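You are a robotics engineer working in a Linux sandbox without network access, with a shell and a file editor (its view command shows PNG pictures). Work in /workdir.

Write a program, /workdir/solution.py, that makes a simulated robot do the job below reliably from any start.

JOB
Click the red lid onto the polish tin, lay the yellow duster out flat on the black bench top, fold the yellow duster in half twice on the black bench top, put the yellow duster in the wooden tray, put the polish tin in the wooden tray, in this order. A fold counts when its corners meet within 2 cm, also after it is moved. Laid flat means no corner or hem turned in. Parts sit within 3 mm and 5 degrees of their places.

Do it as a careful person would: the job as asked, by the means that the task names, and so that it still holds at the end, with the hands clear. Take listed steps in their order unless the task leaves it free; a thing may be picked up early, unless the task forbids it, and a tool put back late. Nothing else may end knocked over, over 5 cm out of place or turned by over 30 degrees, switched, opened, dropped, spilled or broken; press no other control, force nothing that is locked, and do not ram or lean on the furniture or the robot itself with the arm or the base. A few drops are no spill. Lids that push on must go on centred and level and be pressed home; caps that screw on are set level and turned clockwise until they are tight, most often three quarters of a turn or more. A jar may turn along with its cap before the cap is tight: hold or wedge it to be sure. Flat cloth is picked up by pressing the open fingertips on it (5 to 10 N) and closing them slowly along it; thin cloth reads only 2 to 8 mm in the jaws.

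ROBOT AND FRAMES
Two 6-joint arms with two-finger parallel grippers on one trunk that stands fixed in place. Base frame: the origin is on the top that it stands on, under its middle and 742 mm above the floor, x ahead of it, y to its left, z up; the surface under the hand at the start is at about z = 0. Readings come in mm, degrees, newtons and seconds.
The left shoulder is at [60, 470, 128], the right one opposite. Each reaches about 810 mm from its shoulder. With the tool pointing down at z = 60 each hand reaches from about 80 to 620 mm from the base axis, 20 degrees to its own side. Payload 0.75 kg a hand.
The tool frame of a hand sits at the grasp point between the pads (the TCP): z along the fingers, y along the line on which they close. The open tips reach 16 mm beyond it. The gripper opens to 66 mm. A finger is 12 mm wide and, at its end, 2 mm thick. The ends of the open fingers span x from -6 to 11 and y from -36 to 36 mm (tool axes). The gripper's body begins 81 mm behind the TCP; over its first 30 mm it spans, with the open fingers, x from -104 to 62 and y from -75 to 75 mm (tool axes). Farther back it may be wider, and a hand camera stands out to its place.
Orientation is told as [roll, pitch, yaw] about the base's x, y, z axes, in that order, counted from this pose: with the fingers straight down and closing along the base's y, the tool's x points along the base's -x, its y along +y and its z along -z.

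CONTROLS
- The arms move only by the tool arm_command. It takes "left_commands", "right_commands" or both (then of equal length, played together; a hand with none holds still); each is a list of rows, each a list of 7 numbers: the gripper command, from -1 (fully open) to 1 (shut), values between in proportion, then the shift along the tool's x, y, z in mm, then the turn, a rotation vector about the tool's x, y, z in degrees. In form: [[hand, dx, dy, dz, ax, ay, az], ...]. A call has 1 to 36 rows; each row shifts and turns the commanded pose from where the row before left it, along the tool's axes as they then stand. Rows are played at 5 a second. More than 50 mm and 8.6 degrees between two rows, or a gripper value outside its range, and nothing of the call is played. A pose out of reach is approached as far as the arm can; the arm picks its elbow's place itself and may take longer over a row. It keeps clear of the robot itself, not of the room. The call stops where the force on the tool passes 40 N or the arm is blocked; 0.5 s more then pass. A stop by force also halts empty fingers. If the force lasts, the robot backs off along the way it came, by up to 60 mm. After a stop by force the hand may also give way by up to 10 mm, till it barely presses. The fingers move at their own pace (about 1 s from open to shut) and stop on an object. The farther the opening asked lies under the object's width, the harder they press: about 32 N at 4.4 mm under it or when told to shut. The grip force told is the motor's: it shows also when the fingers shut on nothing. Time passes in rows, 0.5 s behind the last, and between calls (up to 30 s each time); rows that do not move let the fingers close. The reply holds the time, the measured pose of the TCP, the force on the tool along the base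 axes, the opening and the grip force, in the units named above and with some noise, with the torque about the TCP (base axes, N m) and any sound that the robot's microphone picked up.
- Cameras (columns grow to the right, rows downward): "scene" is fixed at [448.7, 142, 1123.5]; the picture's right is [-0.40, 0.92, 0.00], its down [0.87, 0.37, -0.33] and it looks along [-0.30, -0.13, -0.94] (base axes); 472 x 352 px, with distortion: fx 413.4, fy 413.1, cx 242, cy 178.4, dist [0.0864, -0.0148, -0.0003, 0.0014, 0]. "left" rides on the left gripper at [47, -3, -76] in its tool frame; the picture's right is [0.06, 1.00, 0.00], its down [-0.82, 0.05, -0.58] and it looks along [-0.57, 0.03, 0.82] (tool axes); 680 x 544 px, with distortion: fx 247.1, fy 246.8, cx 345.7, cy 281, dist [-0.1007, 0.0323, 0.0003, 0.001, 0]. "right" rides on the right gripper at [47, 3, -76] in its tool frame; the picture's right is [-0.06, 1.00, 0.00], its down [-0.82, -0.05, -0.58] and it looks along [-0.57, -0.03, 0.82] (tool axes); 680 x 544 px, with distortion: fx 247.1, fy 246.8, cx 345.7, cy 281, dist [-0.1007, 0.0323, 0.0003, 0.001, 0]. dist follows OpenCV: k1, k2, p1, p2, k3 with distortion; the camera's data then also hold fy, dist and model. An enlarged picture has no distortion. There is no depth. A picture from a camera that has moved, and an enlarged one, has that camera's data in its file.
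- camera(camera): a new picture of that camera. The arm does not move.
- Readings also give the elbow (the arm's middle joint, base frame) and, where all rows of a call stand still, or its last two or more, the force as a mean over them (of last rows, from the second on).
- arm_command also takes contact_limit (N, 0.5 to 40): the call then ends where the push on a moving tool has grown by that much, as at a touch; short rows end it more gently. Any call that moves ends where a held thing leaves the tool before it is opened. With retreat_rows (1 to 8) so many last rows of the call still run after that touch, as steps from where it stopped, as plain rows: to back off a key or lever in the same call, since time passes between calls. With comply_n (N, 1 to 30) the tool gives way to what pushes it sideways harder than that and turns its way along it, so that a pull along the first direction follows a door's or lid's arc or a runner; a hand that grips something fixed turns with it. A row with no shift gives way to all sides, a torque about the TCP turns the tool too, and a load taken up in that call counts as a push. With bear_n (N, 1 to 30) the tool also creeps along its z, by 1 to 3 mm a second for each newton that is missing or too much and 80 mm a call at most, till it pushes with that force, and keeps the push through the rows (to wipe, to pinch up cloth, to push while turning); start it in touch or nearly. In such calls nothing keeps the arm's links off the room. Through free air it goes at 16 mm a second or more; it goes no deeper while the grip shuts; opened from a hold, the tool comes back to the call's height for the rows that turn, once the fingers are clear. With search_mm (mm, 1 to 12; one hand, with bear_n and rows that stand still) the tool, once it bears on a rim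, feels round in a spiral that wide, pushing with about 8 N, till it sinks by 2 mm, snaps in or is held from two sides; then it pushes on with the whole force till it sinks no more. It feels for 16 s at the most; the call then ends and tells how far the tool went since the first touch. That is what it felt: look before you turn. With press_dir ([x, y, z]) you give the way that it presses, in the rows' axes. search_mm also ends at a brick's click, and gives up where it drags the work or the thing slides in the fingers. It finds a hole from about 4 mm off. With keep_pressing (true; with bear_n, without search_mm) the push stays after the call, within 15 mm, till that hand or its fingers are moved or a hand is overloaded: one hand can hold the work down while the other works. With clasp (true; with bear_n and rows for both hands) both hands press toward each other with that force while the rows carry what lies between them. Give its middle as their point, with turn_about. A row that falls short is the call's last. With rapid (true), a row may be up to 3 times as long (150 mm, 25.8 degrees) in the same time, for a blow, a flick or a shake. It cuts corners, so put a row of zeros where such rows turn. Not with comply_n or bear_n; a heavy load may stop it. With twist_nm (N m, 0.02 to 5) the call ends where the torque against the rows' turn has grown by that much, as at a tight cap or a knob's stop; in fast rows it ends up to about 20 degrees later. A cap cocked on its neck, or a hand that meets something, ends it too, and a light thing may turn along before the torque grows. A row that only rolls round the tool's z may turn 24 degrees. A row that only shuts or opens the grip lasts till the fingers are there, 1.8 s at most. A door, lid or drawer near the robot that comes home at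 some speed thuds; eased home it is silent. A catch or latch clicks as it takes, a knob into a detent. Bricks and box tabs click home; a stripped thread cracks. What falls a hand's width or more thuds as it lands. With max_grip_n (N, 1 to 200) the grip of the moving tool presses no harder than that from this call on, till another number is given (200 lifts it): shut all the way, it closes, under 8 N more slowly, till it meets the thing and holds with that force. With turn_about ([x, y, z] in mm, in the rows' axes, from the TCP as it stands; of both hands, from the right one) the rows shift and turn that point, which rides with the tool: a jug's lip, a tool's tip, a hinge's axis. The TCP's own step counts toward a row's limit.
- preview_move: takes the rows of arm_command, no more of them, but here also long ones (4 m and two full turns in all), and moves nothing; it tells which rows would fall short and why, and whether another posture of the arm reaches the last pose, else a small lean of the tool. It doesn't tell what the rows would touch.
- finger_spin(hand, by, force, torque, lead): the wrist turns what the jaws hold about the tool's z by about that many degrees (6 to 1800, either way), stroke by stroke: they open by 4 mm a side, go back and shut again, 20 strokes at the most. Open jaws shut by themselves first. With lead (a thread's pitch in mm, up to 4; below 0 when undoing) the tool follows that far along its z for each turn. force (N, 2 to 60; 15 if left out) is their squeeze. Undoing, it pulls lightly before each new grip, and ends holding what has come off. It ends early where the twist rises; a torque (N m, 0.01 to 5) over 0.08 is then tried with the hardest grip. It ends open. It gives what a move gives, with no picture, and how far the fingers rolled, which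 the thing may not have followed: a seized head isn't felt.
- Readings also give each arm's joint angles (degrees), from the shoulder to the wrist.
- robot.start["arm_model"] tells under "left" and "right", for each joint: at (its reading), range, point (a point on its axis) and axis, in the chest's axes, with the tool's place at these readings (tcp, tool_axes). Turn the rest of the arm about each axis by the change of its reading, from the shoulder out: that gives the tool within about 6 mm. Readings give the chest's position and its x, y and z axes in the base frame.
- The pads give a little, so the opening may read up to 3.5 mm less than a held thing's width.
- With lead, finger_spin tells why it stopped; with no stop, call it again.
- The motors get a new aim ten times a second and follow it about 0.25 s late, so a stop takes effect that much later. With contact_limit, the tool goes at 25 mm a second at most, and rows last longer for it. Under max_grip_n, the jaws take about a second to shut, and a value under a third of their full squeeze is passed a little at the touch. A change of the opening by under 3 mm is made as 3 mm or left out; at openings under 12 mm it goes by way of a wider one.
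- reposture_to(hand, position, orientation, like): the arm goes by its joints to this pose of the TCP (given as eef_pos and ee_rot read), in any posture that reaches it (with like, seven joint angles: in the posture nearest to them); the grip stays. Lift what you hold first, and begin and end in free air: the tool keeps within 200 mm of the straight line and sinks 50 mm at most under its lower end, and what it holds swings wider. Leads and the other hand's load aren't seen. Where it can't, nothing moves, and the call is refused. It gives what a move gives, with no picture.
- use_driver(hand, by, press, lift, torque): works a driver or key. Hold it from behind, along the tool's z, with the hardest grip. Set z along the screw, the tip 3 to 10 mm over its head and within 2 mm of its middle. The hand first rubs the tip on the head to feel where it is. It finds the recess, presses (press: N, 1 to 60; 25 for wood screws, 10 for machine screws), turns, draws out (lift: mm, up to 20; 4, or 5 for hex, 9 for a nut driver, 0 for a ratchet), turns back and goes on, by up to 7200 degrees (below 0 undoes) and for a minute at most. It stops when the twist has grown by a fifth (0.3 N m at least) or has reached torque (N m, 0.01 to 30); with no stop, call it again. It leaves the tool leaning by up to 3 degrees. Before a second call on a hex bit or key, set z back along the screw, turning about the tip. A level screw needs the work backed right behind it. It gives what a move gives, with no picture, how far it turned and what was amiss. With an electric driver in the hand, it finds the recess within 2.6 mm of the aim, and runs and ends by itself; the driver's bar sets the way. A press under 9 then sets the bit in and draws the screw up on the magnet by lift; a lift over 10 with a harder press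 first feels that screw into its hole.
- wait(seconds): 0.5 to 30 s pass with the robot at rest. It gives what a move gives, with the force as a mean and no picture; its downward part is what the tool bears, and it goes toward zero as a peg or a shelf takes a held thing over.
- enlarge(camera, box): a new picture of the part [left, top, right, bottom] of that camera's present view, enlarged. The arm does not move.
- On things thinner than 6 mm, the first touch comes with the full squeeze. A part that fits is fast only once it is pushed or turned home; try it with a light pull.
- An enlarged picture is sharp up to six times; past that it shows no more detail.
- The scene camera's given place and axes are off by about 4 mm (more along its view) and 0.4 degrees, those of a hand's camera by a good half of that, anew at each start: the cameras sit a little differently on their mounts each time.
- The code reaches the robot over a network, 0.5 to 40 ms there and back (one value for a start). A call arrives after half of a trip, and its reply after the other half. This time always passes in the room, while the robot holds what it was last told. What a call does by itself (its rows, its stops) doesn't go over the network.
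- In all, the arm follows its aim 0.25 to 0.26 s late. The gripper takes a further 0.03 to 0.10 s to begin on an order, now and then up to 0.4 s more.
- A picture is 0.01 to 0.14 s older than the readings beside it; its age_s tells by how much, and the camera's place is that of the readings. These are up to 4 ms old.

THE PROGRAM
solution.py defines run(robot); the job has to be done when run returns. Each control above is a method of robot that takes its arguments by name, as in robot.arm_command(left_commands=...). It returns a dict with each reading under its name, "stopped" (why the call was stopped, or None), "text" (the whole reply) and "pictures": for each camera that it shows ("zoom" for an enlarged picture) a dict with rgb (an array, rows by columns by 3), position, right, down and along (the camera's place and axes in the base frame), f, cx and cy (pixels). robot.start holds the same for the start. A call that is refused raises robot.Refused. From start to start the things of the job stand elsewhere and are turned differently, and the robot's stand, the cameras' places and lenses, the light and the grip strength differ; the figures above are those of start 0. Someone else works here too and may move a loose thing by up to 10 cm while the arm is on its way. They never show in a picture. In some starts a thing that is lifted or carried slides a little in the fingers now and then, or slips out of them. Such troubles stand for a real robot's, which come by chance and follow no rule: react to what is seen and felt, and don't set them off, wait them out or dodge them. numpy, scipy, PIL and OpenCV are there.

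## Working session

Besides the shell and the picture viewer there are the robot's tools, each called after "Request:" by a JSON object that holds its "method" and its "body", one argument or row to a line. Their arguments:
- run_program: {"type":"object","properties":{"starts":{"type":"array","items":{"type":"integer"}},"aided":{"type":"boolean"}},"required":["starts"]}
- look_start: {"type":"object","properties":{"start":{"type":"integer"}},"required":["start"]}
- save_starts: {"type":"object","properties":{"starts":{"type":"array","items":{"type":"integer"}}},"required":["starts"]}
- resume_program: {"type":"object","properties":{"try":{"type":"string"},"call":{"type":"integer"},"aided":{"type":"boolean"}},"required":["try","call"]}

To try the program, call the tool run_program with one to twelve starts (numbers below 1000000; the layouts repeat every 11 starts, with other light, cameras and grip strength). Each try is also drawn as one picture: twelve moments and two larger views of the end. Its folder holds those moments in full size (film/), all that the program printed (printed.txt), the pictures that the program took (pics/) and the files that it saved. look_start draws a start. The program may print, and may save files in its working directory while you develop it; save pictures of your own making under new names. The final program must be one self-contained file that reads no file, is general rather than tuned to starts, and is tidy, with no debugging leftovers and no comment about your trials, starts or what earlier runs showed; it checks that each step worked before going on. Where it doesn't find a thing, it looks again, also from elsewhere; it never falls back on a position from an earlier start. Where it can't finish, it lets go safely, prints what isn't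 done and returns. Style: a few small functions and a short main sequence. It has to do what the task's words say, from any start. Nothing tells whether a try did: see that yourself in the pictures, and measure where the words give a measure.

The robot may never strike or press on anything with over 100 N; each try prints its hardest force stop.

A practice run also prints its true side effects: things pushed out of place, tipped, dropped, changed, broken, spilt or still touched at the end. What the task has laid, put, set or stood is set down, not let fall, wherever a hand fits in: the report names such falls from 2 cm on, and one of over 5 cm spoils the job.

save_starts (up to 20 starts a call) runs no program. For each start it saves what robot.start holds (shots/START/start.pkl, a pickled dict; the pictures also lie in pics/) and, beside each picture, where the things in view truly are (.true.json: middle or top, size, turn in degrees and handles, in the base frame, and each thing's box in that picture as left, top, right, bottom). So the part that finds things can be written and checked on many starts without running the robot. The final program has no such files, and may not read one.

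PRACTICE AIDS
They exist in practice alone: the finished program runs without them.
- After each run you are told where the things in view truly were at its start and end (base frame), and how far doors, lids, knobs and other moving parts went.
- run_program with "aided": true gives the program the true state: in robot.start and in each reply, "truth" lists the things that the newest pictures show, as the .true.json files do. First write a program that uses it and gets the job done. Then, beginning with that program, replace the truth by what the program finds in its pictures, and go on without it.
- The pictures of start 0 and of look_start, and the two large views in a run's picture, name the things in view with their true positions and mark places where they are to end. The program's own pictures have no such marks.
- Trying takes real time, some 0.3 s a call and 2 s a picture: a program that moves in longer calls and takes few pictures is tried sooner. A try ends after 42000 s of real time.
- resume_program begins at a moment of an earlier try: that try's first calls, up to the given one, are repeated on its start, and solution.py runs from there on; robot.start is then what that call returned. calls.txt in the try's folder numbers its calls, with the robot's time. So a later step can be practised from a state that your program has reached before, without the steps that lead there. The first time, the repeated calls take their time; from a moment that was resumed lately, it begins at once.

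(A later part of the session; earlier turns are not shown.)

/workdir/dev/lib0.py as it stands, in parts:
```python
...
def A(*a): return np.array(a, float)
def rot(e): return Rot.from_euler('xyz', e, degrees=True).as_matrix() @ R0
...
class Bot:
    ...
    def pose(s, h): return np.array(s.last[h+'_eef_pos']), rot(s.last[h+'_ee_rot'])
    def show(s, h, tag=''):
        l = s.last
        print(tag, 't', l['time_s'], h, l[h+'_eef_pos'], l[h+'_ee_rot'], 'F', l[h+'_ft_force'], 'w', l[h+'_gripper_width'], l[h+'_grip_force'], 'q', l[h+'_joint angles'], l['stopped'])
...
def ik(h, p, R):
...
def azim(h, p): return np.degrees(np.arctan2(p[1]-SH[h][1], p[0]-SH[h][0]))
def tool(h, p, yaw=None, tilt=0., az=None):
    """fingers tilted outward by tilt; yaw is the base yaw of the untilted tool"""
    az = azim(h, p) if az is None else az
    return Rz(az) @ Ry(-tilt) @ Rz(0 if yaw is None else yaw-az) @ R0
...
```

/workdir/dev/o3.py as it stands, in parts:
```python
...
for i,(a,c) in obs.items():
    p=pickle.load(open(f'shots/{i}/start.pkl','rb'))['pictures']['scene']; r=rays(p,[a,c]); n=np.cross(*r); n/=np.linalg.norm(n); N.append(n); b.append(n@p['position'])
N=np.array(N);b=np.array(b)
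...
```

View /workdir/v/a.png

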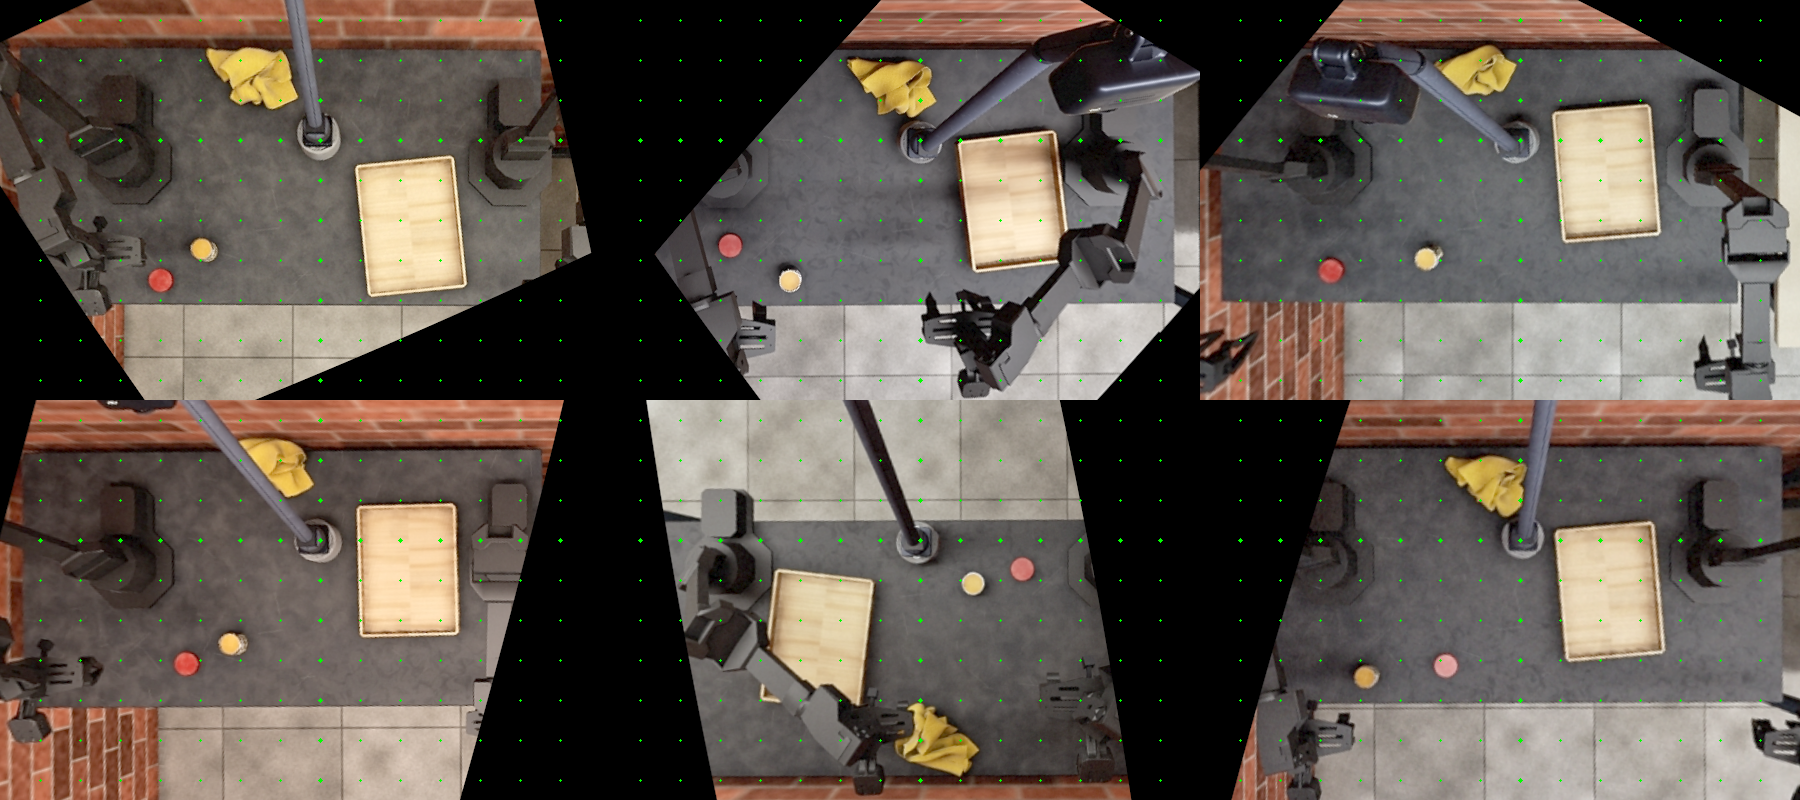

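```bash
cd /workdir; cat > dev/fr.py <<'EOF'
exec(open('dev/lib0.py').read())
np.set_printoptions(precision=2)
L=[(300, 300, 220, 0, 0), (300, 300, 120, 0, 0), (300, 300, 120, 50, 0), (300, 300, 120, 100, 0), (300, 300, 120, -50, 0), (300, 300, 120, -100, 0), (200, 250, 150, 0, 0), (200, 200, 150, 0, 30), (300, 150, 280, 0, 0), (300, 100, 120, 0, 0), (300, 100, 120, 60, 0), (300, 100, 120, -60, 0), (300, 0, 120, 0, 0), (280, -100, 120, 0, 40), (280, 50, 300, 0, 50), (180, 50, 130, 0, 0), (280, 250, 130, 0, -20), (330, 420, 260, 0, 0)]
def T(p,R): M=np.eye(4); M[:3,:3]=R; M[:3,3]=p; return M
h='left'
for run in ('006_start3','006_start0'):
    st,data=pickle.load(open(f'runs/{run}/cal.pkl','rb'))
    ps=lambda r: T(r[h+'_eef_pos'],rot(r[h+'_ee_rot']))
    tg=[T(A(330,420,260),tool(h,A(330,420,0)))]+[T(A(x,y,z),tool(h,A(x,y,z),azim(h,A(x,y,z))+dy,tl)) for x,y,z,dy,tl in L]
    ms=[ps(st),ps(data[0][1])]+[ps(d[1]) for d in data if d[0]==h]
    c=ms[0]; qp=ik(h,c[:3,3],c[:3,:3])
    for k,t in enumerate(tg):
        c=c@np.linalg.inv(ms[k])@t; qc=ik(h,c[:3,3],c[:3,:3]); qm=ik(h,ms[k+1][:3,3],ms[k+1][:3,:3])
        print(qc-qp,'lag',qc-qm); qp=qc
EOF
python3 dev/fr.py
```

```text
[-10.57 -12.88  17.8   -0.01  -6.02  -0.28] lag [-0.16 -0.32  0.42 -0.1  -0.11 -0.18]
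[-25.1    3.29   4.62  -0.09  -7.95  -0.28] lag [-0.43  0.04  0.74 -0.3  -0.02  0.28]
[ -0.26   4.39  15.93  -0.23 -19.53   0.57] lag [-0.41  0.17  0.86 -0.54 -0.38  0.61]
[  0.13   0.1    0.1   -0.22  -0.3  -49.67] lag [-0.18 -0.1   0.64 -0.43 -0.37 -0.69]
[  0.23  -0.28  -0.22   0.12   0.02 -51.31] lag [-0.17 -0.43  0.39 -0.38  0.02 -0.68]
[  0.02  -0.33  -0.25   0.04   0.39 150.01] lag [-0.22 -0.62  0.11 -0.57 -0.07  0.65]
[-0.05 -0.19 -0.28 -0.2  -0.09 51.33] lag [-0.25 -0.69  0.04 -0.47 -0.55  0.49]
[ -22.45   -8.47    2.07    0.63    5.69 -100.55] lag [-0.78 -0.59  0.56 -0.66 -0.25 -0.41]
[ -5.73  -9.41  13.55  -0.17 -33.19  -1.11] lag [-1.05 -0.61  0.56 -0.6  -1.   -0.25]
[ 10.15  34.79 -66.83  -0.77  61.47   1.04] lag [ 0.16  0.39 -1.14 -0.67  0.54 -0.52]
[ -3.5   10.27  15.85   0.22 -25.46  -0.42] lag [-0.64  0.33  0.39 -0.77 -0.67 -0.17]
[ -0.64   0.15   1.37  -0.11  -1.23 -59.76] lag [-0.66 -0.21  0.53 -0.81 -0.14 -0.62]
[  0.    -0.56   0.18  -0.04   0.52 119.54] lag [-0.49 -0.79  0.69 -0.85 -0.45  0.69]
[ -5.86  17.85 -30.2    0.05  11.55 -58.99] lag [-0.66 -0.54 -0.02 -0.77 -0.67 -0.42]
[ -6.13  -7.56  21.89   0.56 -55.01  -1.07] lag [-0.63 -2.19  1.02 -0.85 -1.33  0.05]
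[  7.29 -38.21  21.53  -1.4    5.6    1.35] lag [ 0.86 -1.41  0.69 -2.08 -0.35  1.76]
[-11.43  25.35 -12.99   1.11  38.82  -0.11] lag [-0.53 -0.59  0.09 -1.   -0.5   0.26]
[28.38 -8.47 15.9  -0.71 13.36  0.03] lag [ 0.1  -1.4   0.89 -0.59  0.1   0.61]
[ 36.3  -23.32  -1.99   0.33   5.83   0.97] lag [ 0.58 -1.17  0.06 -0.49  0.02  0.51]
[-10.55 -11.91   7.77  -0.11   3.04  -0.26] lag [-0.64  0.01 -0.07  0.    0.26 -0.55]
[-25.38   3.68   4.08  -0.09  -7.58  -0.47] lag [-0.18  0.31  0.56 -0.49 -0.2   0.25]
[  0.21   4.32  16.23  -0.44 -20.06   0.72] lag [ 0.19  0.32  0.73 -0.75 -0.17  0.89]
[  0.54  -0.07   0.21  -0.21   0.07 -49.36] lag [ 0.16 -0.08  0.41 -0.47  0.07 -0.23]
[ -0.03  -0.4   -0.32   0.27   0.25 -51.13] lag [ 0.01 -0.52  0.11 -0.63 -0.02 -0.21]
[ -0.15  -0.44  -0.3   -0.16  -0.1  150.01] lag [-0.07 -0.62 -0.1  -0.64  0.14  0.81]
[-0.08 -0.1  -0.2  -0.01  0.16 51.03] lag [-0.15 -0.71 -0.25 -0.57  0.17  0.81]
[ -22.41   -8.57    1.96    0.44    6.24 -100.27] lag [-0.54 -0.7  -0.25 -0.6   0.53 -0.59]
[ -5.68  -9.47  13.08   0.31 -33.16  -1.85] lag [-0.36 -0.58 -0.12 -1.26  0.1   0.45]
[ 10.45  35.63 -67.25  -1.21  61.69   1.51] lag [ 0.45  0.24 -0.91 -0.78  0.56 -0.46]
[ -3.8    9.41  17.36   0.32 -26.52  -0.55] lag [-0.29 -0.24  0.94 -0.77 -0.46  0.09]
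[ -0.51  -0.25   1.63  -0.01  -0.98 -59.56] lag [-0.54 -0.56  0.34 -0.81  0.02 -0.41]
[ -0.24  -0.33  -0.59  -0.02   0.47 119.49] lag [-0.38 -0.89 -0.19 -0.92  0.09  0.9 ]
[ -5.9   18.31 -31.32   0.01  12.15 -59.03] lag [-0.3   0.32 -1.18 -0.89  0.39 -0.57]
[ -5.86  -7.09  22.45   0.47 -54.85  -1.38] lag [-0.34 -1.65  0.22 -1.44 -0.63  0.25]
[  7.35 -38.06  21.44  -1.77   5.29   1.64] lag [ 0.29 -1.18 -0.26 -0.76  0.64 -0.  ]
[-12.09  24.85 -13.11   1.5   39.22  -0.99] lag [-0.18  0.45 -1.72 -1.21  0.64  0.16]
[28.56 -8.   15.66 -0.81 13.29  0.21] lag [-0.08 -0.93  0.62 -0.5   0.12  0.36]
[ 35.77 -23.83  -0.81   0.81   4.82   0.91] lag [-0.74 -0.6   0.07 -0.02 -0.29 -0.7 ]
```

```bash
mkdir -p /workdir/src && cd /workdir && cat > src/a_geometry.py <<'EOF'
"""Close the polish tin, lay the duster out, fold it twice and put both in the tray.

Lengths are in mm, angles in degrees and places in the base frame, with the bench top at z = 0.
A pose is a pair (point, rotation matrix) of a hand's tool.
"""
import cv2
import numpy as np
from scipy.optimize import least_squares
from scipy.spatial.transform import Rotation

HANDS = ("left", "right")
SHOULDER = {"left": np.array([60.0, 470, 128]), "right": np.array([60.0, -470, 128])}
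UPPER_ARM, FOREARM, TOOL = np.array([60.0, 0, 300]), np.array([0.0, 0, 300]), 200.0
JOINT_LOW, JOINT_HIGH = (-170, -100, 18, -170, -100, -170), (170, 68, 174, 170, 123, 170)
X, Y, Z = np.eye(3)
FINGERS_DOWN = np.diag([-1.0, 1, -1])
FLANGE = np.array([[0.0, 0, 1], [0, 1, 0], [-1, 0, 0]])
TIP = 16.0  # the fingertips reach this far beyond the tool point
WIDEST = 66.0


class Trouble(Exception):
    """A step cannot be finished."""


# ---------------------------------------------------------------- geometry

def vec(*values):
    return np.array(values, float)


def norm(v):
    return np.linalg.norm(v, axis=-1)


def unit(v):
    return v / norm(v)[..., None]


def at(point, z):
    """The point's place on the bench, at height z."""
    return vec(point[0], point[1], z)


def turn(rotation_vector):
    return cv2.Rodrigues(np.radians(np.asarray(rotation_vector, float)))[0]


def turn_between(a, b):
    """Rotation vector from orientation a to b, in the axes of a."""
    return Rotation.from_matrix(a.T @ b).as_rotvec(degrees=True)


def bearing(v):
    return np.degrees(np.arctan2(v[1], v[0]))


def heading(angle):
    return turn(angle * Z) @ X


def wrap(angle):
    return (angle + 180) % 360 - 180


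def aim(yaw, tilt=0.0, toward=None):
    """Fingers down with the camera looking along `yaw`, then leaned to point `toward` a bearing."""
    toward = yaw if toward is None else toward
    return turn(-tilt * heading(toward + 90)) @ turn(yaw * Z) @ FINGERS_DOWN


def outward(hand, point):
    return bearing(at(point, 0) - SHOULDER[hand])


def other(hand):
    return "left" if hand == "right" else "right"


def forward(hand, q):
    """Tool pose for the six joint angles."""
    waist = turn(q[0] * Z)
    fore = waist @ turn((q[1] + q[2]) * Y)
    wrist = SHOULDER[hand] + waist @ turn(q[1] * Y) @ UPPER_ARM + fore @ FOREARM
    rot = fore @ turn(-90 * Y) @ turn(q[3] * X) @ turn(q[4] * Y) @ turn(q[5] * X) @ FLANGE
    return wrist + TOOL * rot[:, 2], rot


def inverse(hand, point, rot, roll=0.0):
    """Joint angles for a tool pose, in the wrist posture whose forearm roll is nearest to `roll`."""
    wrist = point - TOOL * rot[:, 2] - SHOULDER[hand]
    reach, upper, lower = norm(wrist[:2]), norm(UPPER_ARM), norm(FOREARM)
    spread = (upper ** 2 + wrist @ wrist - lower ** 2) / (2 * upper * norm(wrist))
    lean = np.arctan2(reach, wrist[2]) - np.arccos(np.clip(spread, -1, 1))
    fore = np.degrees(np.arctan2(reach - upper * np.sin(lean), wrist[2] - upper * np.cos(lean)))
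    shoulder = np.degrees(lean - np.arctan2(UPPER_ARM[0], UPPER_ARM[2]))
    w = (turn(bearing(wrist) * Z) @ turn((fore - 90) * Y)).T @ rot @ FLANGE.T
    a, c = np.degrees(np.arctan2(w[1, 0], -w[2, 0])), np.degrees(np.arctan2(w[0, 1], w[0, 2]))
    b = np.degrees(np.arccos(np.clip(w[0, 0], -1, 1)))
    if abs(wrap(a - roll)) > 90:
        a, b, c = wrap(a + 180), -b, wrap(c + 180)
    return vec(bearing(wrist), shoulder, fore - shoulder, a, b, c)


def reachable(hand, point, rot):
    q = inverse(hand, point, rot)
    return bool(np.all(q > JOINT_LOW) and np.all(q < JOINT_HIGH))


# ---------------------------------------------------------------- pictures

def lens(picture):
    matrix = np.array([[picture["f"], 0, picture["cx"]], [0, picture.get("fy", picture["f"]), picture["cy"]], [0, 0, 1]])
    return matrix, np.asarray(picture.get("dist", np.zeros(5)), float)


def camera_axes(picture):
    return np.column_stack([picture["right"], picture["down"], picture["along"]])


def placed(picture, position, axes):
    return {**picture, "position": position, "right": axes[:, 0], "down": axes[:, 1], "along": axes[:, 2]}


def project(picture, points):
    """Pixels of points; those beside or behind the camera fall far outside the picture."""
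    local = (np.reshape(points, (-1, 3)) - picture["position"]) @ camera_axes(picture)
    matrix, (k1, k2, p1, p2, k3) = lens(picture)
    ahead = local[:, 2] > 0.4 * norm(local)
    x, y = (local[:, :2] / np.where(ahead, local[:, 2], 1)[:, None]).T
    r2 = x * x + y * y
    k = 1 + r2 * (k1 + r2 * (k2 + r2 * k3))
    bent = np.column_stack([x * k + 2 * p1 * x * y + p2 * (r2 + 2 * x * x), y * k + p1 * (r2 + 2 * y * y) + 2 * p2 * x * y])
    return np.where(ahead[:, None], bent * matrix.diagonal()[:2] + matrix[:2, 2], -1e4)


def rays(picture, pixels):
    pixels = np.reshape(pixels, (-1, 1, 2)).astype(float)
    flat = cv2.undistortPointsIter(pixels, *lens(picture), None, None, (3, 40, 1e-6))[:, 0]
    return unit(np.column_stack([flat, np.ones(len(flat))]) @ camera_axes(picture).T)


def on_level(picture, pixels, z=0.0):
    """Where the pixels' rays meet the level plane at height z."""
    ways = rays(picture, pixels)
    return picture["position"] + ways * ((z - picture["position"][2]) / np.minimum(ways[:, 2:], -1e-3))


class Map:
    """A square grid on the bench, into which pictures are drawn as seen from straight above."""

    def __init__(self, middle, half, step):
        self.origin, self.step = np.asarray(middle[:2]) - half, step
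        self.size = int(2 * half / step)
        self.places = self.place(np.stack(np.meshgrid(range(self.size), range(self.size)), -1))

    def place(self, cells, z=0.0):
        flat = self.origin + np.asarray(cells, float) * self.step
        return np.concatenate([flat, np.full_like(flat[..., :1], z)], -1)

    def cell(self, points):
        return (np.asarray(points)[..., :2] - self.origin) / self.step

    def draw(self, picture, *layers, z=0.0):
        pixels = project(picture, self.places + z * Z).reshape(self.size, self.size, 2).astype(np.float32)
        return [cv2.remap(layer, pixels, None, cv2.INTER_LINEAR) for layer in layers]


def blur(image, sigma):
    return cv2.GaussianBlur(np.asarray(image, np.float32), (0, 0), sigma)


def disc(radius):
    return cv2.getStructuringElement(cv2.MORPH_ELLIPSE, (2 * int(radius) + 1,) * 2)


def patches(mask, least=1):
    """The connected parts of a mask with at least so many pixels, the largest first."""
    count, labels, stats, _ = cv2.connectedComponentsWithStats(mask.astype(np.uint8))
    return [labels == i for i in sorted(range(1, count), key=lambda i: -stats[i, 4]) if stats[i, 4] >= least]


def outline(mask):
    contours = cv2.findContours(mask.astype(np.uint8), cv2.RETR_EXTERNAL, cv2.CHAIN_APPROX_NONE)[0]
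    return max(contours, key=len)[:, 0].astype(float)


def past_fingers(picture):
    """Mask of the pixels that the open fingers leave free; all of them for the scene camera."""
    height, width = picture["rgb"].shape[:2]
    if picture["camera"] == "scene":
        return np.ones((height, width), np.uint8)
    rim = [(-1.8, -1.6), (1.8, -1.6), (1.8, -0.12), (1.1, -0.1), (0.3, -0.31), (0.24, -0.08), (0.55, 0.82), (0.68, 1.3),
           (-0.68, 1.3), (-0.57, 0.82), (-0.24, -0.08), (-0.29, -0.31), (-1.15, -0.14), (-1.8, -0.15)]
    matrix = lens(picture)[0]
    return cv2.fillPoly(np.zeros((height, width), np.uint8), [np.int32(rim * matrix.diagonal()[:2] + matrix[:2, 2])], 1)

EOF
cat > src/b_calib.py <<'EOF'

# ---------------------------------------------------------------- calibration

class Calibration:
    """What lies between the readings and the truth: joint zeros, sag, arm bases and camera mounts."""

    ARM = vec(1.5, 1, 1.5, 4, 3, 2, 0.5, 0.5, 0.5, 10, 10, 10, 0.5, 0.5, 1.5, 1.5, 1.5, 0.2, 0.2, 0.2)
    SCENE = vec(4, 4, 6, 0.4, 0.4, 0.4)
    COUNT = 2 * len(ARM) + len(SCENE)

    def __init__(self, values=None):
        self.values = np.zeros(self.COUNT) if values is None else values
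        left, right, scene = np.split(self.values * np.r_[self.ARM, self.ARM, self.SCENE], [len(self.ARM), 2 * len(self.ARM)])
        self.arm = {hand: np.split(errors, [6, 9, 12, 14]) for hand, errors in zip(HANDS, (left, right))}
        self.mount = {"scene": scene, **{hand: self.arm[hand][4] for hand in HANDS}}

    def joint_error(self, hand, q):
        zeros, sag = self.arm[hand][:2]
        upper, fore, tool = np.sin(np.radians([q[1] + 11, q[1] + q[2], q[1] + q[2] + q[4]]))
        return zeros + vec(0, sag[0] * (upper + fore), sag[1] * fore, 0, sag[2] * tool, 0)

    def true_pose(self, hand, q):
        """Where the tool is when its joints read q."""
        point, rot = forward(hand, q + self.joint_error(hand, q))
        shift, lean = self.arm[hand][2], turn([*self.arm[hand][3], 0])
        return SHOULDER[hand] + shift + lean @ (point - SHOULDER[hand]), lean @ rot

    def joints_for(self, hand, point, rot, roll=0.0):
        """What the joints must read for the tool to be at this pose."""
        shift, lean = self.arm[hand][2], turn([*self.arm[hand][3], 0])
        q = inverse(hand, SHOULDER[hand] + lean.T @ (point - shift - SHOULDER[hand]), lean.T @ rot, roll)
        return q - self.joint_error(hand, q)

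    def correct(self, picture):
        """The picture with its camera's true place and axes."""
        camera, (position, axes) = picture["camera"], picture["mount"]
        position, axes = position + self.mount[camera][:3], turn(self.mount[camera][3:]) @ axes
        if camera == "scene":
            return placed(picture, position, axes)
        point, rot = self.true_pose(camera, picture["joints"])
        return placed(picture, point + rot @ position, rot @ axes)


def bench_grain(picture, grid):
    """The bench top's faint scratches and smudges on the grid, and the mask of where they show."""
    rgb = blur(picture["rgb"], 0.7)
    top = rgb.max(2)
    plain = (top - rgb.min(2) < 0.4 * top + 4) & (top > 12) & (top < 170)
    shade, seen = grid.draw(picture, np.log(rgb.mean(2) + 5), plain * np.float32(past_fingers(picture)))
    sharp = norm(grid.places - picture["position"]) ** 2 < 3.5 * picture["position"][2] * picture["f"]
    smooth = cv2.morphologyEx(shade, cv2.MORPH_GRADIENT, disc(2)) < 0.3
    parts = patches(cv2.erode(np.uint8((seen > 0.99) & sharp & smooth), disc(2)), 1500)
    mask = np.float32(sum(parts, np.zeros(shade.shape)))

    def mean(image, sigma):
        return blur(image * mask, sigma) / (blur(mask, sigma) + 1e-6)

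    grain = (mean(shade, 0.9) - mean(shade, 5)) * mask
    return np.clip(grain / np.sqrt(mean(grain ** 2, 10) + 0.004 ** 2), -3, 3), mask


def match_grain(first, second, search, half=16):
    """Rows (x1, y1, x2, y2) of grid cells that show the same spot in two views."""
    (grain, mask), (target, target_mask) = first, second
    size = (2 * half + 1,) * 2
    shared = (cv2.blur(mask, size) > 0.85) & (cv2.blur(target_mask, size) > 0.5)
    energy = np.pad(cv2.boxFilter(target ** 2, -1, size, normalize=False), search + half) + 100
    grain, target, pairs = np.pad(grain, search + half), np.pad(target, search + half), []
    for y, x in np.argwhere(shared[::16, ::16]) * 16 + search + half:
        patch = grain[y - half:y + half + 1, x - half:x + half + 1]
        window = target[y - half - search:y + half + search + 1, x - half - search:x + half + search + 1]
        score = cv2.matchTemplate(window, patch, cv2.TM_CCORR)
        score /= np.sqrt((patch ** 2).sum() * energy[y - search:y + search + 1, x - search:x + search + 1] + 1e-6)
        v, u = np.unravel_index(score.argmax(), score.shape)
        if score[v, u] > 0.4 and 0 < min(u, v) and max(u, v) < 2 * search:
            fine = [(a - c) / (2 * (a - 2 * b + c)) for a, b, c in (score[v, u - 1:u + 2], score[v - 1:v + 2, u])]
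            pairs.append(vec(x, y, x + u - search + fine[0], y + v - search + fine[1]) - search - half)
    if len(pairs) >= 6:
        pairs = np.array(pairs)
        warp, good = cv2.estimateAffine2D(pairs[:, :2].copy(), pairs[:, 2:].copy(), ransacReprojThreshold=2.5)
        if warp is not None and good.sum() >= 6 and np.abs(warp[:, :2] - np.eye(2)).max() < 0.3:
            return pairs[good[:, 0] > 0]
    return np.zeros((0, 4))


def shared_spots(pictures, grid, search):
    """For each spot of the bench that two pictures share: both their numbers and rays (camera axes)."""
    grains = [bench_grain(picture, grid) for picture in pictures]
    numbers, ways = [np.zeros((0, 2), int)], [np.zeros((0, 2, 3))]
    for i, j in zip(*np.triu_indices(len(pictures), 1)):
        pairs = match_grain(grains[i], grains[j], search)
        pairs = pairs[::1 + len(pairs) // 40]
        numbers.append(np.tile((i, j), (len(pairs), 1)))
        ways.append(np.stack([(grid.place(cells) - pictures[k]["position"]) @ camera_axes(pictures[k])
                              for k, cells in ((i, pairs[:, :2]), (j, pairs[:, 2:]))], 1))
    return np.concatenate(numbers), np.concatenate(ways)


def fit_calibration(pictures, middle):
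    """The calibration under which all pictures agree on the bench, and how many spots each camera shares."""
    calibration, grid = Calibration(), Map(middle, 330, 1.5)
    heights = vec(*(picture["position"][2] for picture in pictures))
    postures = [(picture["camera"], picture["joints"]) for picture in pictures if picture["camera"] in HANDS]
    read = np.array([forward(*posture)[0] for posture in postures])

    def gaps(trial):
        views = [trial.correct(picture) for picture in pictures]
        origin = np.array([view["position"] for view in views])[numbers]
        way = np.einsum("nkij,nkj->nki", np.array([camera_axes(view) for view in views])[numbers], ways)
        spot = origin[..., :2] - way[..., :2] * origin[..., 2:] / way[..., 2:]
        return (spot[:, 0] - spot[:, 1]) * (heights[numbers] / origin[..., 2]).mean(1, keepdims=True)

    def misfit(values, scale):
        trial = Calibration(values)
        gap = gaps(trial)
        drift = np.array([trial.true_pose(*posture)[0] for posture in postures]) - read
        return np.r_[(0.5 * gap / np.sqrt(1 + norm(gap)[:, None] / scale)).ravel(), drift.ravel() / 10, values]

    for search in (44, 24, 8):
        numbers, ways = shared_spots([calibration.correct(picture) for picture in pictures], grid, search)
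        calibration = Calibration(least_squares(misfit, calibration.values, args=(search / 16,), max_nfev=12).x)
    agreeing = [pictures[k]["camera"] for k in numbers[norm(gaps(calibration)) < 2].ravel()]
    return calibration, {camera: agreeing.count(camera) for camera in (*HANDS, "scene")}

EOF
cat > dev/caltest.py <<'EOF'
import sys,pickle,time
exec(open('src/a_geometry.py').read()); exec(open('src/b_calib.py').read())
np.set_printoptions(precision=2,suppress=True,linewidth=170)
def conv(h,rep,pic):
    p=vec(*rep[h+'_eef_pos']); R=Rotation.from_euler('xyz',rep[h+'_ee_rot'],degrees=True).as_matrix()@FINGERS_DOWN
    return {**pic,'camera':h,'joints':inverse(h,p,R),'mount':(R.T@(pic['position']-p),R.T@camera_axes(pic))}
for run in sys.argv[1:]:
    st,data=pickle.load(open(f'runs/{run}/cal.pkl','rb'))
    pics=[conv(*d) for d in data]; s=1 if run[-1]=='7' else -1
    sel=[0,2,4,6,7,9,11,12,13,15,16]; far=[9,10,11,12,13,14,15]
    idx=[i+(18 if s>0 else 0) for i in sel]+[i+(0 if s>0 else 18) for i in far]
    sc=st['pictures']['scene']; sc={**sc,'camera':'scene','mount':(sc['position'],camera_axes(sc))}
    t=time.process_time(); c,n=fit_calibration([pics[i] for i in idx]+[sc],vec(200,s*130)); print(run,n,time.process_time()-t)
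    for h in HANDS: print(h,c.arm[h])
    print(c.mount['scene'])
    ba=pickle.load(open(f'runs/{run}/ba.pkl','rb'))
    for h in HANDS:
        e=np.array([np.r_[c.true_pose(h,p['joints'])[0]-b[2]-b[4],turn_between(turn(b[5])@b[3],c.true_pose(h,p['joints'])[1])] for p,b in zip(pics,ba) if b[0]==h and b[6]>200])
        print(h,e.mean(0),e.std(0))
EOF
export OMP_NUM_THREADS=1 OPENBLAS_NUM_THREADS=1; python3 dev/caltest.py 006_start3 006_start0 006_start7
```

```text
006_start3 {'left': 2087, 'right': 3579, 'scene': 0} 21.658533785
left [array([ 2.15,  0.19, -0.07, -3.49,  3.28, -1.09]), array([-0.01, -0.16, -0.15]), array([ 3.17, -6.08,  0.84]), array([ 0.04, -0.29]), array([-0.35, -0.57,  0.52,  0.25, -0.02, -0.  ])]
right [array([-1.26,  0.41, -0.18,  6.99, -1.18, -0.87]), array([-0.07,  0.03,  0.11]), array([  2.69, -13.43,  -0.94]), array([ 0.45, -0.44]), array([-0.99,  2.12,  0.36, -0.25, -0.14, -0.04])]
[ 0.76 -0.63  0.57 -0.14 -0.16  0.01]
left [-3.08  1.94  0.91 -0.23 -0.06 -0.36] [1.83 0.67 0.66 0.17 0.16 0.06]
right [-1.03 -0.93  0.37  0.24  0.21 -0.27] [1.64 1.12 0.43 0.15 0.13 0.07]
006_start0 {'left': 938, 'right': 2027, 'scene': 327} 21.659208916
left [array([ 0.19, -0.32, -0.87,  0.03,  1.6 , -1.04]), array([ 0.72, -0.4 ,  0.71]), array([-2.87,  3.77,  8.04]), array([0.07, 0.46]), array([ 2.11,  1.91,  0.61,  0.57, -0.21, -0.04])]
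right [array([ 0.59,  0.82, -0.22, -3.84,  1.15, -2.32]), array([-0.4 , -0.45,  1.32]), array([-4.56,  2.15,  1.43]), array([-0.15,  0.25]), array([ 4.44,  2.3 , -2.29,  0.27, -0.08, -0.04])]
[ 0.09  0.04  2.76  0.05  0.15 -0.11]
left [-3.69  1.61  7.59 -0.71  0.42 -0.69] [1.12 2.74 3.78 0.21 0.41 0.55]
right [ 2.28 -2.26  2.3  -0.08  0.03 -0.48] [2.11 3.74 2.35 0.16 0.28 0.53]
006_start7 {'left': 4348, 'right': 2706, 'scene': 504} 21.46403756
left [array([ 0.74,  0.35, -0.15, -2.21, -0.83,  0.48]), array([-0.05, -0.21,  0.1 ]), array([-1.49,  3.26,  1.24]), array([-0.18, -0.01]), array([ 3.24, -0.54, -0.55, -0.05, -0.06,  0.01])]
right [array([ 0.59, -0.4 , -0.15, -1.99, -0.  , -1.4 ]), array([ 0.24, -0.28,  0.19]), array([ 0.  ,  0.98, -1.4 ]), array([0.26, 0.45]), array([ 1.46,  0.18, -2.6 , -0.13,  0.04, -0.02])]
[-1.57  0.16  0.81  0.03  0.26 -0.2 ]
left [ 0.03 -0.77  0.77  0.06  0.06 -0.56] [1.49 2.04 0.64 0.12 0.06 0.07]
right [ 2.4  -0.06  0.15 -0.01  0.07 -0.52] [1.47 1.45 1.82 0.2  0.23 0.13]
```

```bash
cd /workdir && cat > src/c_rig.py <<'EOF'

# ---------------------------------------------------------------- the robot

class Rig:
    """The two arms and three cameras, moved and read in true coordinates."""

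    PLAY = vec(0.3, 0.45, 0.5, 0.35, 0.4, 0.5)  # how far friction keeps each joint behind its command

    def __init__(self, robot):
        self.robot, self.reading, self.calibration = robot, dict(robot.start), Calibration()
        self.command = {hand: self.joints(hand) for hand in HANDS}
        self.opening = {hand: WIDEST if self.width(hand) > 60 else 0.0 for hand in HANDS}
        self.scene = self.tagged("scene", robot.start["pictures"].get("scene") or robot.camera(camera="scene")["pictures"]["scene"])

    def read_pose(self, hand):
        rot = Rotation.from_euler("xyz", self.reading[hand + "_ee_rot"], degrees=True).as_matrix() @ FINGERS_DOWN
        return vec(*self.reading[hand + "_eef_pos"]), rot

    def joints(self, hand):
        roll = self.reading[hand + "_joint angles"][4] * (-1 if hand == "left" else 1)
        return inverse(hand, *self.read_pose(hand), roll)

    def pose(self, hand):
        return self.calibration.true_pose(hand, self.joints(hand))

    def width(self, hand):
        return self.reading[hand + "_gripper_width"]

    def tagged(self, camera, picture):
        point, rot = (np.zeros(3), np.eye(3)) if camera == "scene" else self.read_pose(camera)
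        mount = rot.T @ (picture["position"] - point), rot.T @ camera_axes(picture)
        joints = None if camera == "scene" else self.joints(camera)
        return self.calibration.correct({**picture, "camera": camera, "mount": mount, "joints": joints})

    def look(self, camera):
        reply = self.robot.camera(camera=camera)
        self.reading.update(reply)
        picture = self.tagged(camera, reply["pictures"][camera])
        if camera == "scene":
            self.scene = picture
        return picture

    def look_at(self, middle, half):
        """The scene camera's enlarged picture of a square of the bench."""
        scene = self.calibration.correct(self.scene)
        pixels = project(scene, [middle + half * heading(angle) for angle in range(0, 360, 45)])
        size = vec(*scene["rgb"].shape[1::-1])
        low = np.clip(pixels.min(0), 0, size - 24)
        box = [int(v) for v in (*low, *np.clip(pixels.max(0), low + 24, size))]
        return self.tagged("scene", self.robot.enlarge(camera="scene", box=box)["pictures"]["zoom"])

    def play(self, tracks, rest=0, **options):
        """Send each hand along its track of (joint angles, opening), one entry a row. True if nothing stopped it."""
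        rows, ends = {}, {}
        for hand, track in tracks.items():
            before, rows[hand] = self.joints(hand), []
            lag, (point, rot) = self.command[hand] - before, forward(hand, self.command[hand])
            for q, opening in track:
                lag, before = np.clip(lag + 4 * wrap(q - before), -self.PLAY, self.PLAY), q
                to_point, to_rot = forward(hand, q + lag)
                rows[hand].append([float(v) for v in (1 - 2 * opening / WIDEST, *rot.T @ (to_point - point), *turn_between(rot, to_rot))])
                point, rot = to_point, to_rot
            rows[hand] += [rows[hand][-1][:1] + [0] * 6] * rest
            ends[hand], self.opening[hand] = before + lag, track[-1][1]
        finished = self.send(rows, **options)
        for hand in tracks:
            lag = np.clip(wrap(ends[hand] - self.joints(hand)), -self.PLAY, self.PLAY)
            self.command[hand] = self.joints(hand) + lag * finished
        return finished

    def send(self, rows, **options):
        steps = np.concatenate(list(rows.values()))
        if norm(steps[:, 1:4]).max() > 49.5 or norm(steps[:, 4:]).max() > 8.5:
            options["rapid"] = True
        for first in range(0, len(next(iter(rows.values()))), 36):
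            self.reading.update(self.robot.arm_command(**{hand + "_commands": r[first:first + 36] for hand, r in rows.items()}, **options))
            if self.reading["stopped"]:
                return False
        return True

    def move(self, paths, pace=45.0, ease=False, rest=0, **options):
        """Move hands together in straight lines through their poses, at `pace` mm a row. A third entry sets the opening."""
        now = {hand: (*self.pose(hand), self.opening[hand]) for hand in paths}
        tracks = {hand: [(self.joints(hand), None)] for hand in paths}
        for goals in zip(*paths.values()):
            goals = {hand: (*goal, now[hand][2])[:3] for hand, goal in zip(paths, goals)}
            twist = {hand: turn_between(now[hand][1], goals[hand][1]) for hand in paths}
            length = max(max(norm(goals[hand][0] - now[hand][0]) / pace, norm(twist[hand]) / max(pace / 4, 6)) for hand in paths)
            shares = np.linspace(0, 1, int(np.ceil(length * (1.3 if ease else 1) + 1e-6)) + 1)[1:]
            for share in shares - np.sin(2 * np.pi * shares) / 10 if ease else shares:
                for hand, (point, rot, _) in now.items():
                    pose = point + share * (goals[hand][0] - point), rot @ turn(share * twist[hand])
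                    tracks[hand].append((self.calibration.joints_for(hand, *pose, tracks[hand][-1][0][3]), goals[hand][2]))
            now = goals
        return self.play({hand: track[1:] for hand, track in tracks.items()}, rest, **options)

    def swing(self, goals, pace=70.0, rest=0):
        """Move hands together to their poses by turning each joint evenly, for long ways through free air."""
        starts = {hand: self.joints(hand) for hand in goals}
        ends = {hand: self.calibration.joints_for(hand, *goal[:2]) for hand, goal in goals.items()}
        length = 1.0
        for hand in goals:
            poses = [forward(hand, q) for q in np.linspace(starts[hand], ends[hand], 9)]
            for (a, rot_a), (b, rot_b) in zip(poses, poses[1:]):
                length = max(length, 8 * norm(b - a) / pace, 32 * norm(turn_between(rot_a, rot_b)) / pace)
        shares = np.linspace(0, 1, int(np.ceil(length)) + 2)[1:]
        shares -= np.sin(2 * np.pi * shares) / 16
        return self.play({hand: [(starts[hand] + share * (ends[hand] - starts[hand]), (*goal, self.opening[hand])[2]) for share in shares]
                          for hand, goal in goals.items()}, rest)

    def settle(self, goals, within=2.0, tries=3):
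        """Correct the hands' poses till they are within so many mm of their goals."""
        for _ in range(tries):
            off = {hand: [goal] for hand, goal in goals.items() if norm(self.pose(hand)[0] - goal[0]) > within}
            if off:
                self.move(off)

    def grip(self, openings, **options):
        """Set the fingers' openings and wait for them."""
        self.opening.update(openings)
        return self.send({hand: [[1 - 2 * opening / WIDEST] + [0] * 6] for hand, opening in openings.items()}, **options)

EOF
cat > src/d_setup.py <<'EOF'

# ---------------------------------------------------------------- getting ready

def side(hand):
    return 1 if hand == "left" else -1


def parked(hand):
    return vec(320, 470 * side(hand), 230), aim(0), WIDEST


def calibrate(rig, near):
    """Look at the free part of the bench, on the near hand's side, from many postures and with all cameras."""
    s, far = side(near), other(near)
    tours = {near: [(300, 320, 230, 0, 0, 0), (260, 220, 150, -70, 0, 0), (290, 80, 150, -60, 0, 0), (260, 60, 280, 0, 25, 0),
                    (210, 130, 160, 0, 45, 0), (230, 170, 170, 30, 35, 70), (240, 200, 150, 70, 0, 0), (280, 260, 200, 20, -20, 20)],
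             far: [(270, -60, 250, 0, 10, 0), (260, 0, 150, -60, 0, 0), (250, 20, 170, -20, 35, -50), (250, 130, 150, 0, 40, 0),
                   (250, 60, 280, 20, 35, 0), (250, 20, 150, 60, 10, 0), (290, -20, 190, 30, 30, 50)]}
    pictures = []
    rig.swing({hand: parked(hand) for hand in HANDS})
    pictures += [rig.look_at(vec(x, y * s, 0), 130) for x, y in ((250, 30), (250, 250), (120, 150))]
    for hand, tour in tours.items():
        for x, y, z, yaw, tilt, toward in tour:
            point = vec(x, y * s, z)
            rig.swing({hand: (point, aim(outward(hand, point) - s * yaw, tilt, outward(hand, point) - s * toward))}, rest=2)
            pictures.append(rig.look(hand))
        rig.swing({hand: parked(hand)})
    rig.calibration, shared = fit_calibration(pictures, vec(220, 130 * s))
    return pictures, shared

EOF
cat > dev/devlib.py <<'EOF'
import pickle, time, os, json
np.set_printoptions(precision=1, suppress=True, linewidth=200)
T0 = time.time()
def log(*a):
    with open('log.txt', 'a') as f: print(*a, file=f)
def truth(rig, name):
    return [x for x in rig.reading['truth'] if x['name'] == name and ('centre' in x or 'bench' in name)][0]
def corners(rig): return np.array(truth(rig, 'yellow duster')['own_corners'])
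def show(rig, tag, hands=HANDS):
    for h in hands:
        p, R = rig.pose(h)
        log(f"{tag} t={rig.reading['time_s']} real={time.time()-T0:.0f} {h} p={p} z={np.round(R[:,2],2).tolist()} F={rig.reading[h+'_ft_force']} w={rig.width(h)} q={rig.joints(h)} {rig.reading['stopped'] or ''}")
def dust(rig, tag=''):
    d = truth(rig, 'yellow duster'); log('   duster', tag, np.int32(d['own_corners']).tolist(), 'open', d['lies_open'], 'top', d['top_z'])
KEEP = {}
def keep(name, pic):
    KEEP[name] = pic; pickle.dump(pic, open(f'k_{name}.pkl', 'wb')); cv2.imwrite(f'k_{name}.png', pic['rgb'][..., ::-1]); return pic
def start_no(): return int(os.getcwd().split('start')[-1].split('_')[0])
def do_cal(rig, near):
    pics, shared = calibrate(rig, near); pickle.dump((pics, rig.calibration.values), open('cal.pkl', 'wb')); log('cal', shared, rig.calibration.arm, rig.calibration.mount['scene'])
def load_cal(rig, run):
    rig.calibration = Calibration(pickle.load(open(f'/workdir/runs/{run}/cal.pkl', 'rb'))[1])
EOF
cat > dev/e4.py <<'EOF'
def pinch(rig, hand, point, rot, opening, mode):
    p = at(point, TIP*-rot[2, 2] + 1)
    rig.move({hand: [(p + 25*Z, rot, opening)]}); rig.settle({hand: (p + 25*Z, rot)}); show(rig, 'hover', [hand])
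    if mode == 0:
        rig.move({hand: [(p + 4*Z, rot)]}, pace=12); show(rig, 'down', [hand])
        g = 1 - 2*opening/WIDEST
        rig.send({hand: [[g]+[0]*6]*2 + [[1]+[0]*6]}, bear_n=6); rig.opening[hand] = 0; rig.command[hand] = rig.joints(hand)
    else:
        rig.move({hand: [(p + 3*Z, rot), (p - 5*Z, rot)]}, pace=10); show(rig, 'down', [hand])
        rig.grip({hand: 0})
    show(rig, 'shut', [hand])
def run(robot):
    rig = Rig(robot); near, far = 'right', 'left'; n = start_no(); s = -1
    do_cal(rig, near); show(rig, 'cal'); rig.look('scene')
    c = vec(*truth(rig, 'yellow duster')['centre']); g = vec(max(c[0], -175), min(c[1], -115), 0)
    R = aim(20, 20, 150)
    rig.swing({near: (vec(60, -220, 200), aim(20))})
    rig.move({near: [(at(g, 130) + 40*X, R)]}); rig.move({near: [(at(g, 24), R)]}, pace=30); show(rig, 'heap', [near])
    rig.grip({near: 0}); show(rig, 'shut', [near])
    rig.move({near: [(at(g, 150) + 40*X, R), (vec(0, -190, 350), aim(20, 10, 110)), (vec(240, -40, 380), aim(20, 30, 68))]}, rest=2); show(rig, 'up', [near])
    keep('1hang', rig.look('scene')); dust(rig); C = corners(rig); k = C[:, 2].argmin(); h = C[k, 2]
    rig.move({near: [(vec(240, -40, 380 - h + 15), aim(20, 20, 68)), (vec(260, -150, 280 - h), aim(20, 0, 68)), (vec(290, -380, 50), aim(20, 15, -90))]}, pace=35, rest=1); show(rig, 'laid', [near])
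    rig.look('scene'); dust(rig); keep('2tail', rig.look_at(vec(240, -150, 0), 220)); C = corners(rig)
    k = C[:, 1].argmax(); inward = unit(at(truth(rig, 'yellow duster')['centre'], 0) - at(C[k], 0))
    g = C[k] + 20*inward; across = n % 2
    yaw = bearing(inward) + (0 if across else 90); log('pinch', k, g, yaw, 'across', across)
    R = aim(yaw)
    rig.swing({far: (at(g, 120), R)}, rest=1); keep('3pre', rig.look(far))
    pinch(rig, far, g, R, 30 if across else 40, (n//2) % 2); keep('4shut', rig.look(far))
    rig.grip({near: WIDEST})
    hold = vec(260, 120, 0); az = outward(far, hold); R2 = aim(yaw, 45, az)
    view = vec(330, -200, 330)
    rig.move({near: [(vec(290, -400, 200), aim(20)), (view, aim(80, 55, 95))], far: [(at(g, 200), R), (at(hold, 500), R2)]}, pace=35, rest=4); show(rig, 'hang')
    keep('5a', rig.look(near)); dust(rig)
    hold2 = vec(260, 200, 400)
    for i, dy in enumerate((0, 60, 120, -60)):
        rig.swing({far: (hold2, aim(outward(far, hold2) + dy, 8, outward(far, hold2)))}, pace=50, rest=3); show(rig, 'spin', [far])
        keep(f'6{i}', rig.look(near)); dust(rig)
    rig.swing({near: parked(near), far: (vec(250, -170, 430), aim(yaw, 50, -73))}, pace=45, rest=3); show(rig, 'over', [far])
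    rig.move({far: [(vec(250, -120, 300), aim(yaw, 35, -73)), (vec(230, 90, 70), aim(yaw, 0, -73)), (vec(220, 150, 60), aim(yaw, 0, -73))]}, pace=30, rest=1)
    rig.look('scene'); dust(rig); keep('7kite', rig.look_at(vec(240, -80, 0), 240)); show(rig, 'end', [far])
EOF
cat > build.sh <<'EOF'
#!/bin/bash
cd /workdir; cat src/[a-y]_*.py dev/devlib.py "$@" > solution.py; python3 -m py_compile solution.py
EOF
chmod +x build.sh; ./build.sh dev/e4.py
cat > dev/fake.py <<'EOF'
"""dry run: an ideal arm without physics, to catch coding errors and poses out of reach"""
import pickle, sys, os, runpy, numpy as np, json
os.makedirs('/tmp/dry_start%s'%sys.argv[1],exist_ok=True); os.chdir('/tmp/dry_start%s'%sys.argv[1]); open('log.txt','w')
S=runpy.run_path('/workdir/solution.py'); G=S['run'].__globals__; globals().update({k:v for k,v in G.items() if not k.startswith('__')})
class Fake:
    class Refused(Exception): pass
    def __init__(s,n):
        s.start=pickle.load(open(f'/workdir/shots/{n}/start.pkl','rb')); s.start['truth']=json.load(open(f'/workdir/shots/{n}/pics/000_scene.true.json'))['things']
        s.r=dict(s.start); s.P={h:(vec(*s.r[h+'_eef_pos']),Rotation.from_euler('xyz',s.r[h+'_ee_rot'],degrees=True).as_matrix()@FINGERS_DOWN) for h in HANDS}; s.q={h:inverse(h,*s.P[h]) for h in HANDS}; s.n=0
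    def arm_command(s,rapid=False,**k):
        s.n+=1
        for h in HANDS:
            rows=k.get(h+'_commands')
            if not rows: continue
            assert len(rows)<=36; p,R=s.P[h]
            for r in rows:
                assert norm(vec(*r[1:4]))<=(150 if rapid else 50) and norm(vec(*r[4:]))<=(25.8 if rapid else 8.6),r
                p=p+R@r[1:4]; R=R@turn(r[4:]); q=inverse(h,p,R,s.q[h][3])
                if np.any(q<vec(*JOINT_LOW)-4) or np.any(q>vec(*JOINT_HIGH)+2) or np.abs(q-s.q[h]).max()>35: print('call',s.n,'t',round(s.r['time_s'],1),h,'LIMIT',p,q)
                s.q[h]=q
            s.P[h]=p,R; n=len(rows); m=-1 if h=='left' else 1
            s.r.update({h+'_eef_pos':p.tolist(),h+'_ee_rot':Rotation.from_matrix(R@FINGERS_DOWN).as_euler('xyz',degrees=True).tolist(),h+'_joint angles':[m*q[0],q[1],0,q[2],m*q[3],q[4],m*q[5]],h+'_gripper_width':max(3,33*(1-rows[-1][0]))})
        s.r['time_s']+=n*0.2+0.5; return dict(s.r)
    def camera(s,camera): return dict(s.r)
    def wait(s,seconds): s.r['time_s']+=seconds; return dict(s.r)
    def enlarge(s,camera,box): return {'pictures':{'zoom':s.start['pictures'][camera]}}
G['fit_calibration']=lambda *a:(Calibration(),{c:999 for c in ('left','right','scene')})
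f=Fake(int(sys.argv[1])); S['run'](f); print('time',f.r['time_s'],'calls',f.n)
EOF
python3 dev/fake.py 1; cut -c1-200 /tmp/dry_start1/log.txt | head -5
```

```text
call 38 t 74.1 left LIMIT [ 242.6 -110.   389.8] [-72.8  37.   13.3   0.8  81.6  38.2]
call 38 t 74.1 left LIMIT [ 234.7 -125.1  387.9] [-73.9  38.7  11.8   0.8  79.   36.9]
call 38 t 74.1 left LIMIT [ 234.7 -125.1  387.9] [-73.9  38.7  11.8   0.8  79.   36.9]
call 38 t 74.1 left LIMIT [ 234.7 -125.1  387.9] [-73.9  38.7  11.8   0.8  79.   36.9]
call 38 t 74.1 left LIMIT [ 234.7 -125.1  387.9] [-73.9  38.7  11.8   0.8  79.   36.9]
call 39 t 77.4 left LIMIT [ 251.8 -119.   299.7] [-71.7  45.1  11.3  -1.   88.6  39.3]
time 81.49999999999999 calls 39
cal {'left': 999, 'right': 999, 'scene': 999} {'left': [array([0., 0., 0., 0., 0., 0.]), array([0., 0., 0.]), array([0., 0., 0.]), array([0., 0.]), array([0., 0., 0., 0., 0., 0.])], 'right': [array([0
cal t=33.99999999999999 real=0 left p=[316.  470.1 229.4] z=[-0.01, -0.01, -1.0] F=[-0.2, -0.4, -0.1] w=66.0 q=[  0.3 -19.3 109.6  -0.4  90.1   0.5] 
cal t=33.99999999999999 real=0 right p=[ 318.8 -470.1  229.4] z=[0.01, 0.01, -1.0] F=[0.0, 1.3, -0.3] w=66.0 q=[ -0.3 -19.3 109.6   0.3  89.3   0.5] 
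heap t=38.69999999999999 real=0 right p=[-141.9 -118.7   18.9] z=[-0.29, 0.16, -0.94] F=[0.0, 1.3, -0.3] w=66.0 q=[114.1  13.  118.8  21.2  34.2  77.7] 
shut t=39.39999999999999 real=0 right p=[-141.9 -118.7   18.9] z=[-0.29, 0.16, -0.94] F=[0.0, 1.3, -0.3] w=3 q=[114.1  13.  118.8  21.2  34.2  77.7] 
```

```bash
cd /workdir && python3 - <<'EOF'
s=open('dev/e4.py').read()
s=s.replace("far: (vec(250, -170, 430), aim(yaw, 50, -73))}","far: (vec(170, -110, 440), aim(yaw, 62, -78))}")
s=s.replace("[(vec(250, -120, 300), aim(yaw, 35, -73)), (vec(230, 90, 70), aim(yaw, 0, -73)), (vec(220, 150, 60), aim(yaw, 0, -73))]","[(vec(190, -105, 340), aim(yaw, 50, -75)), (vec(420, -50, 90), aim(yaw, 35, -55)), (vec(470, -40, 60), aim(yaw, 35, -50))]")
open('dev/e4.py','w').write(s)
EOF
./build.sh dev/e4.py; python3 dev/fake.py 1
```

```text
time 81.69999999999999 calls 39
```

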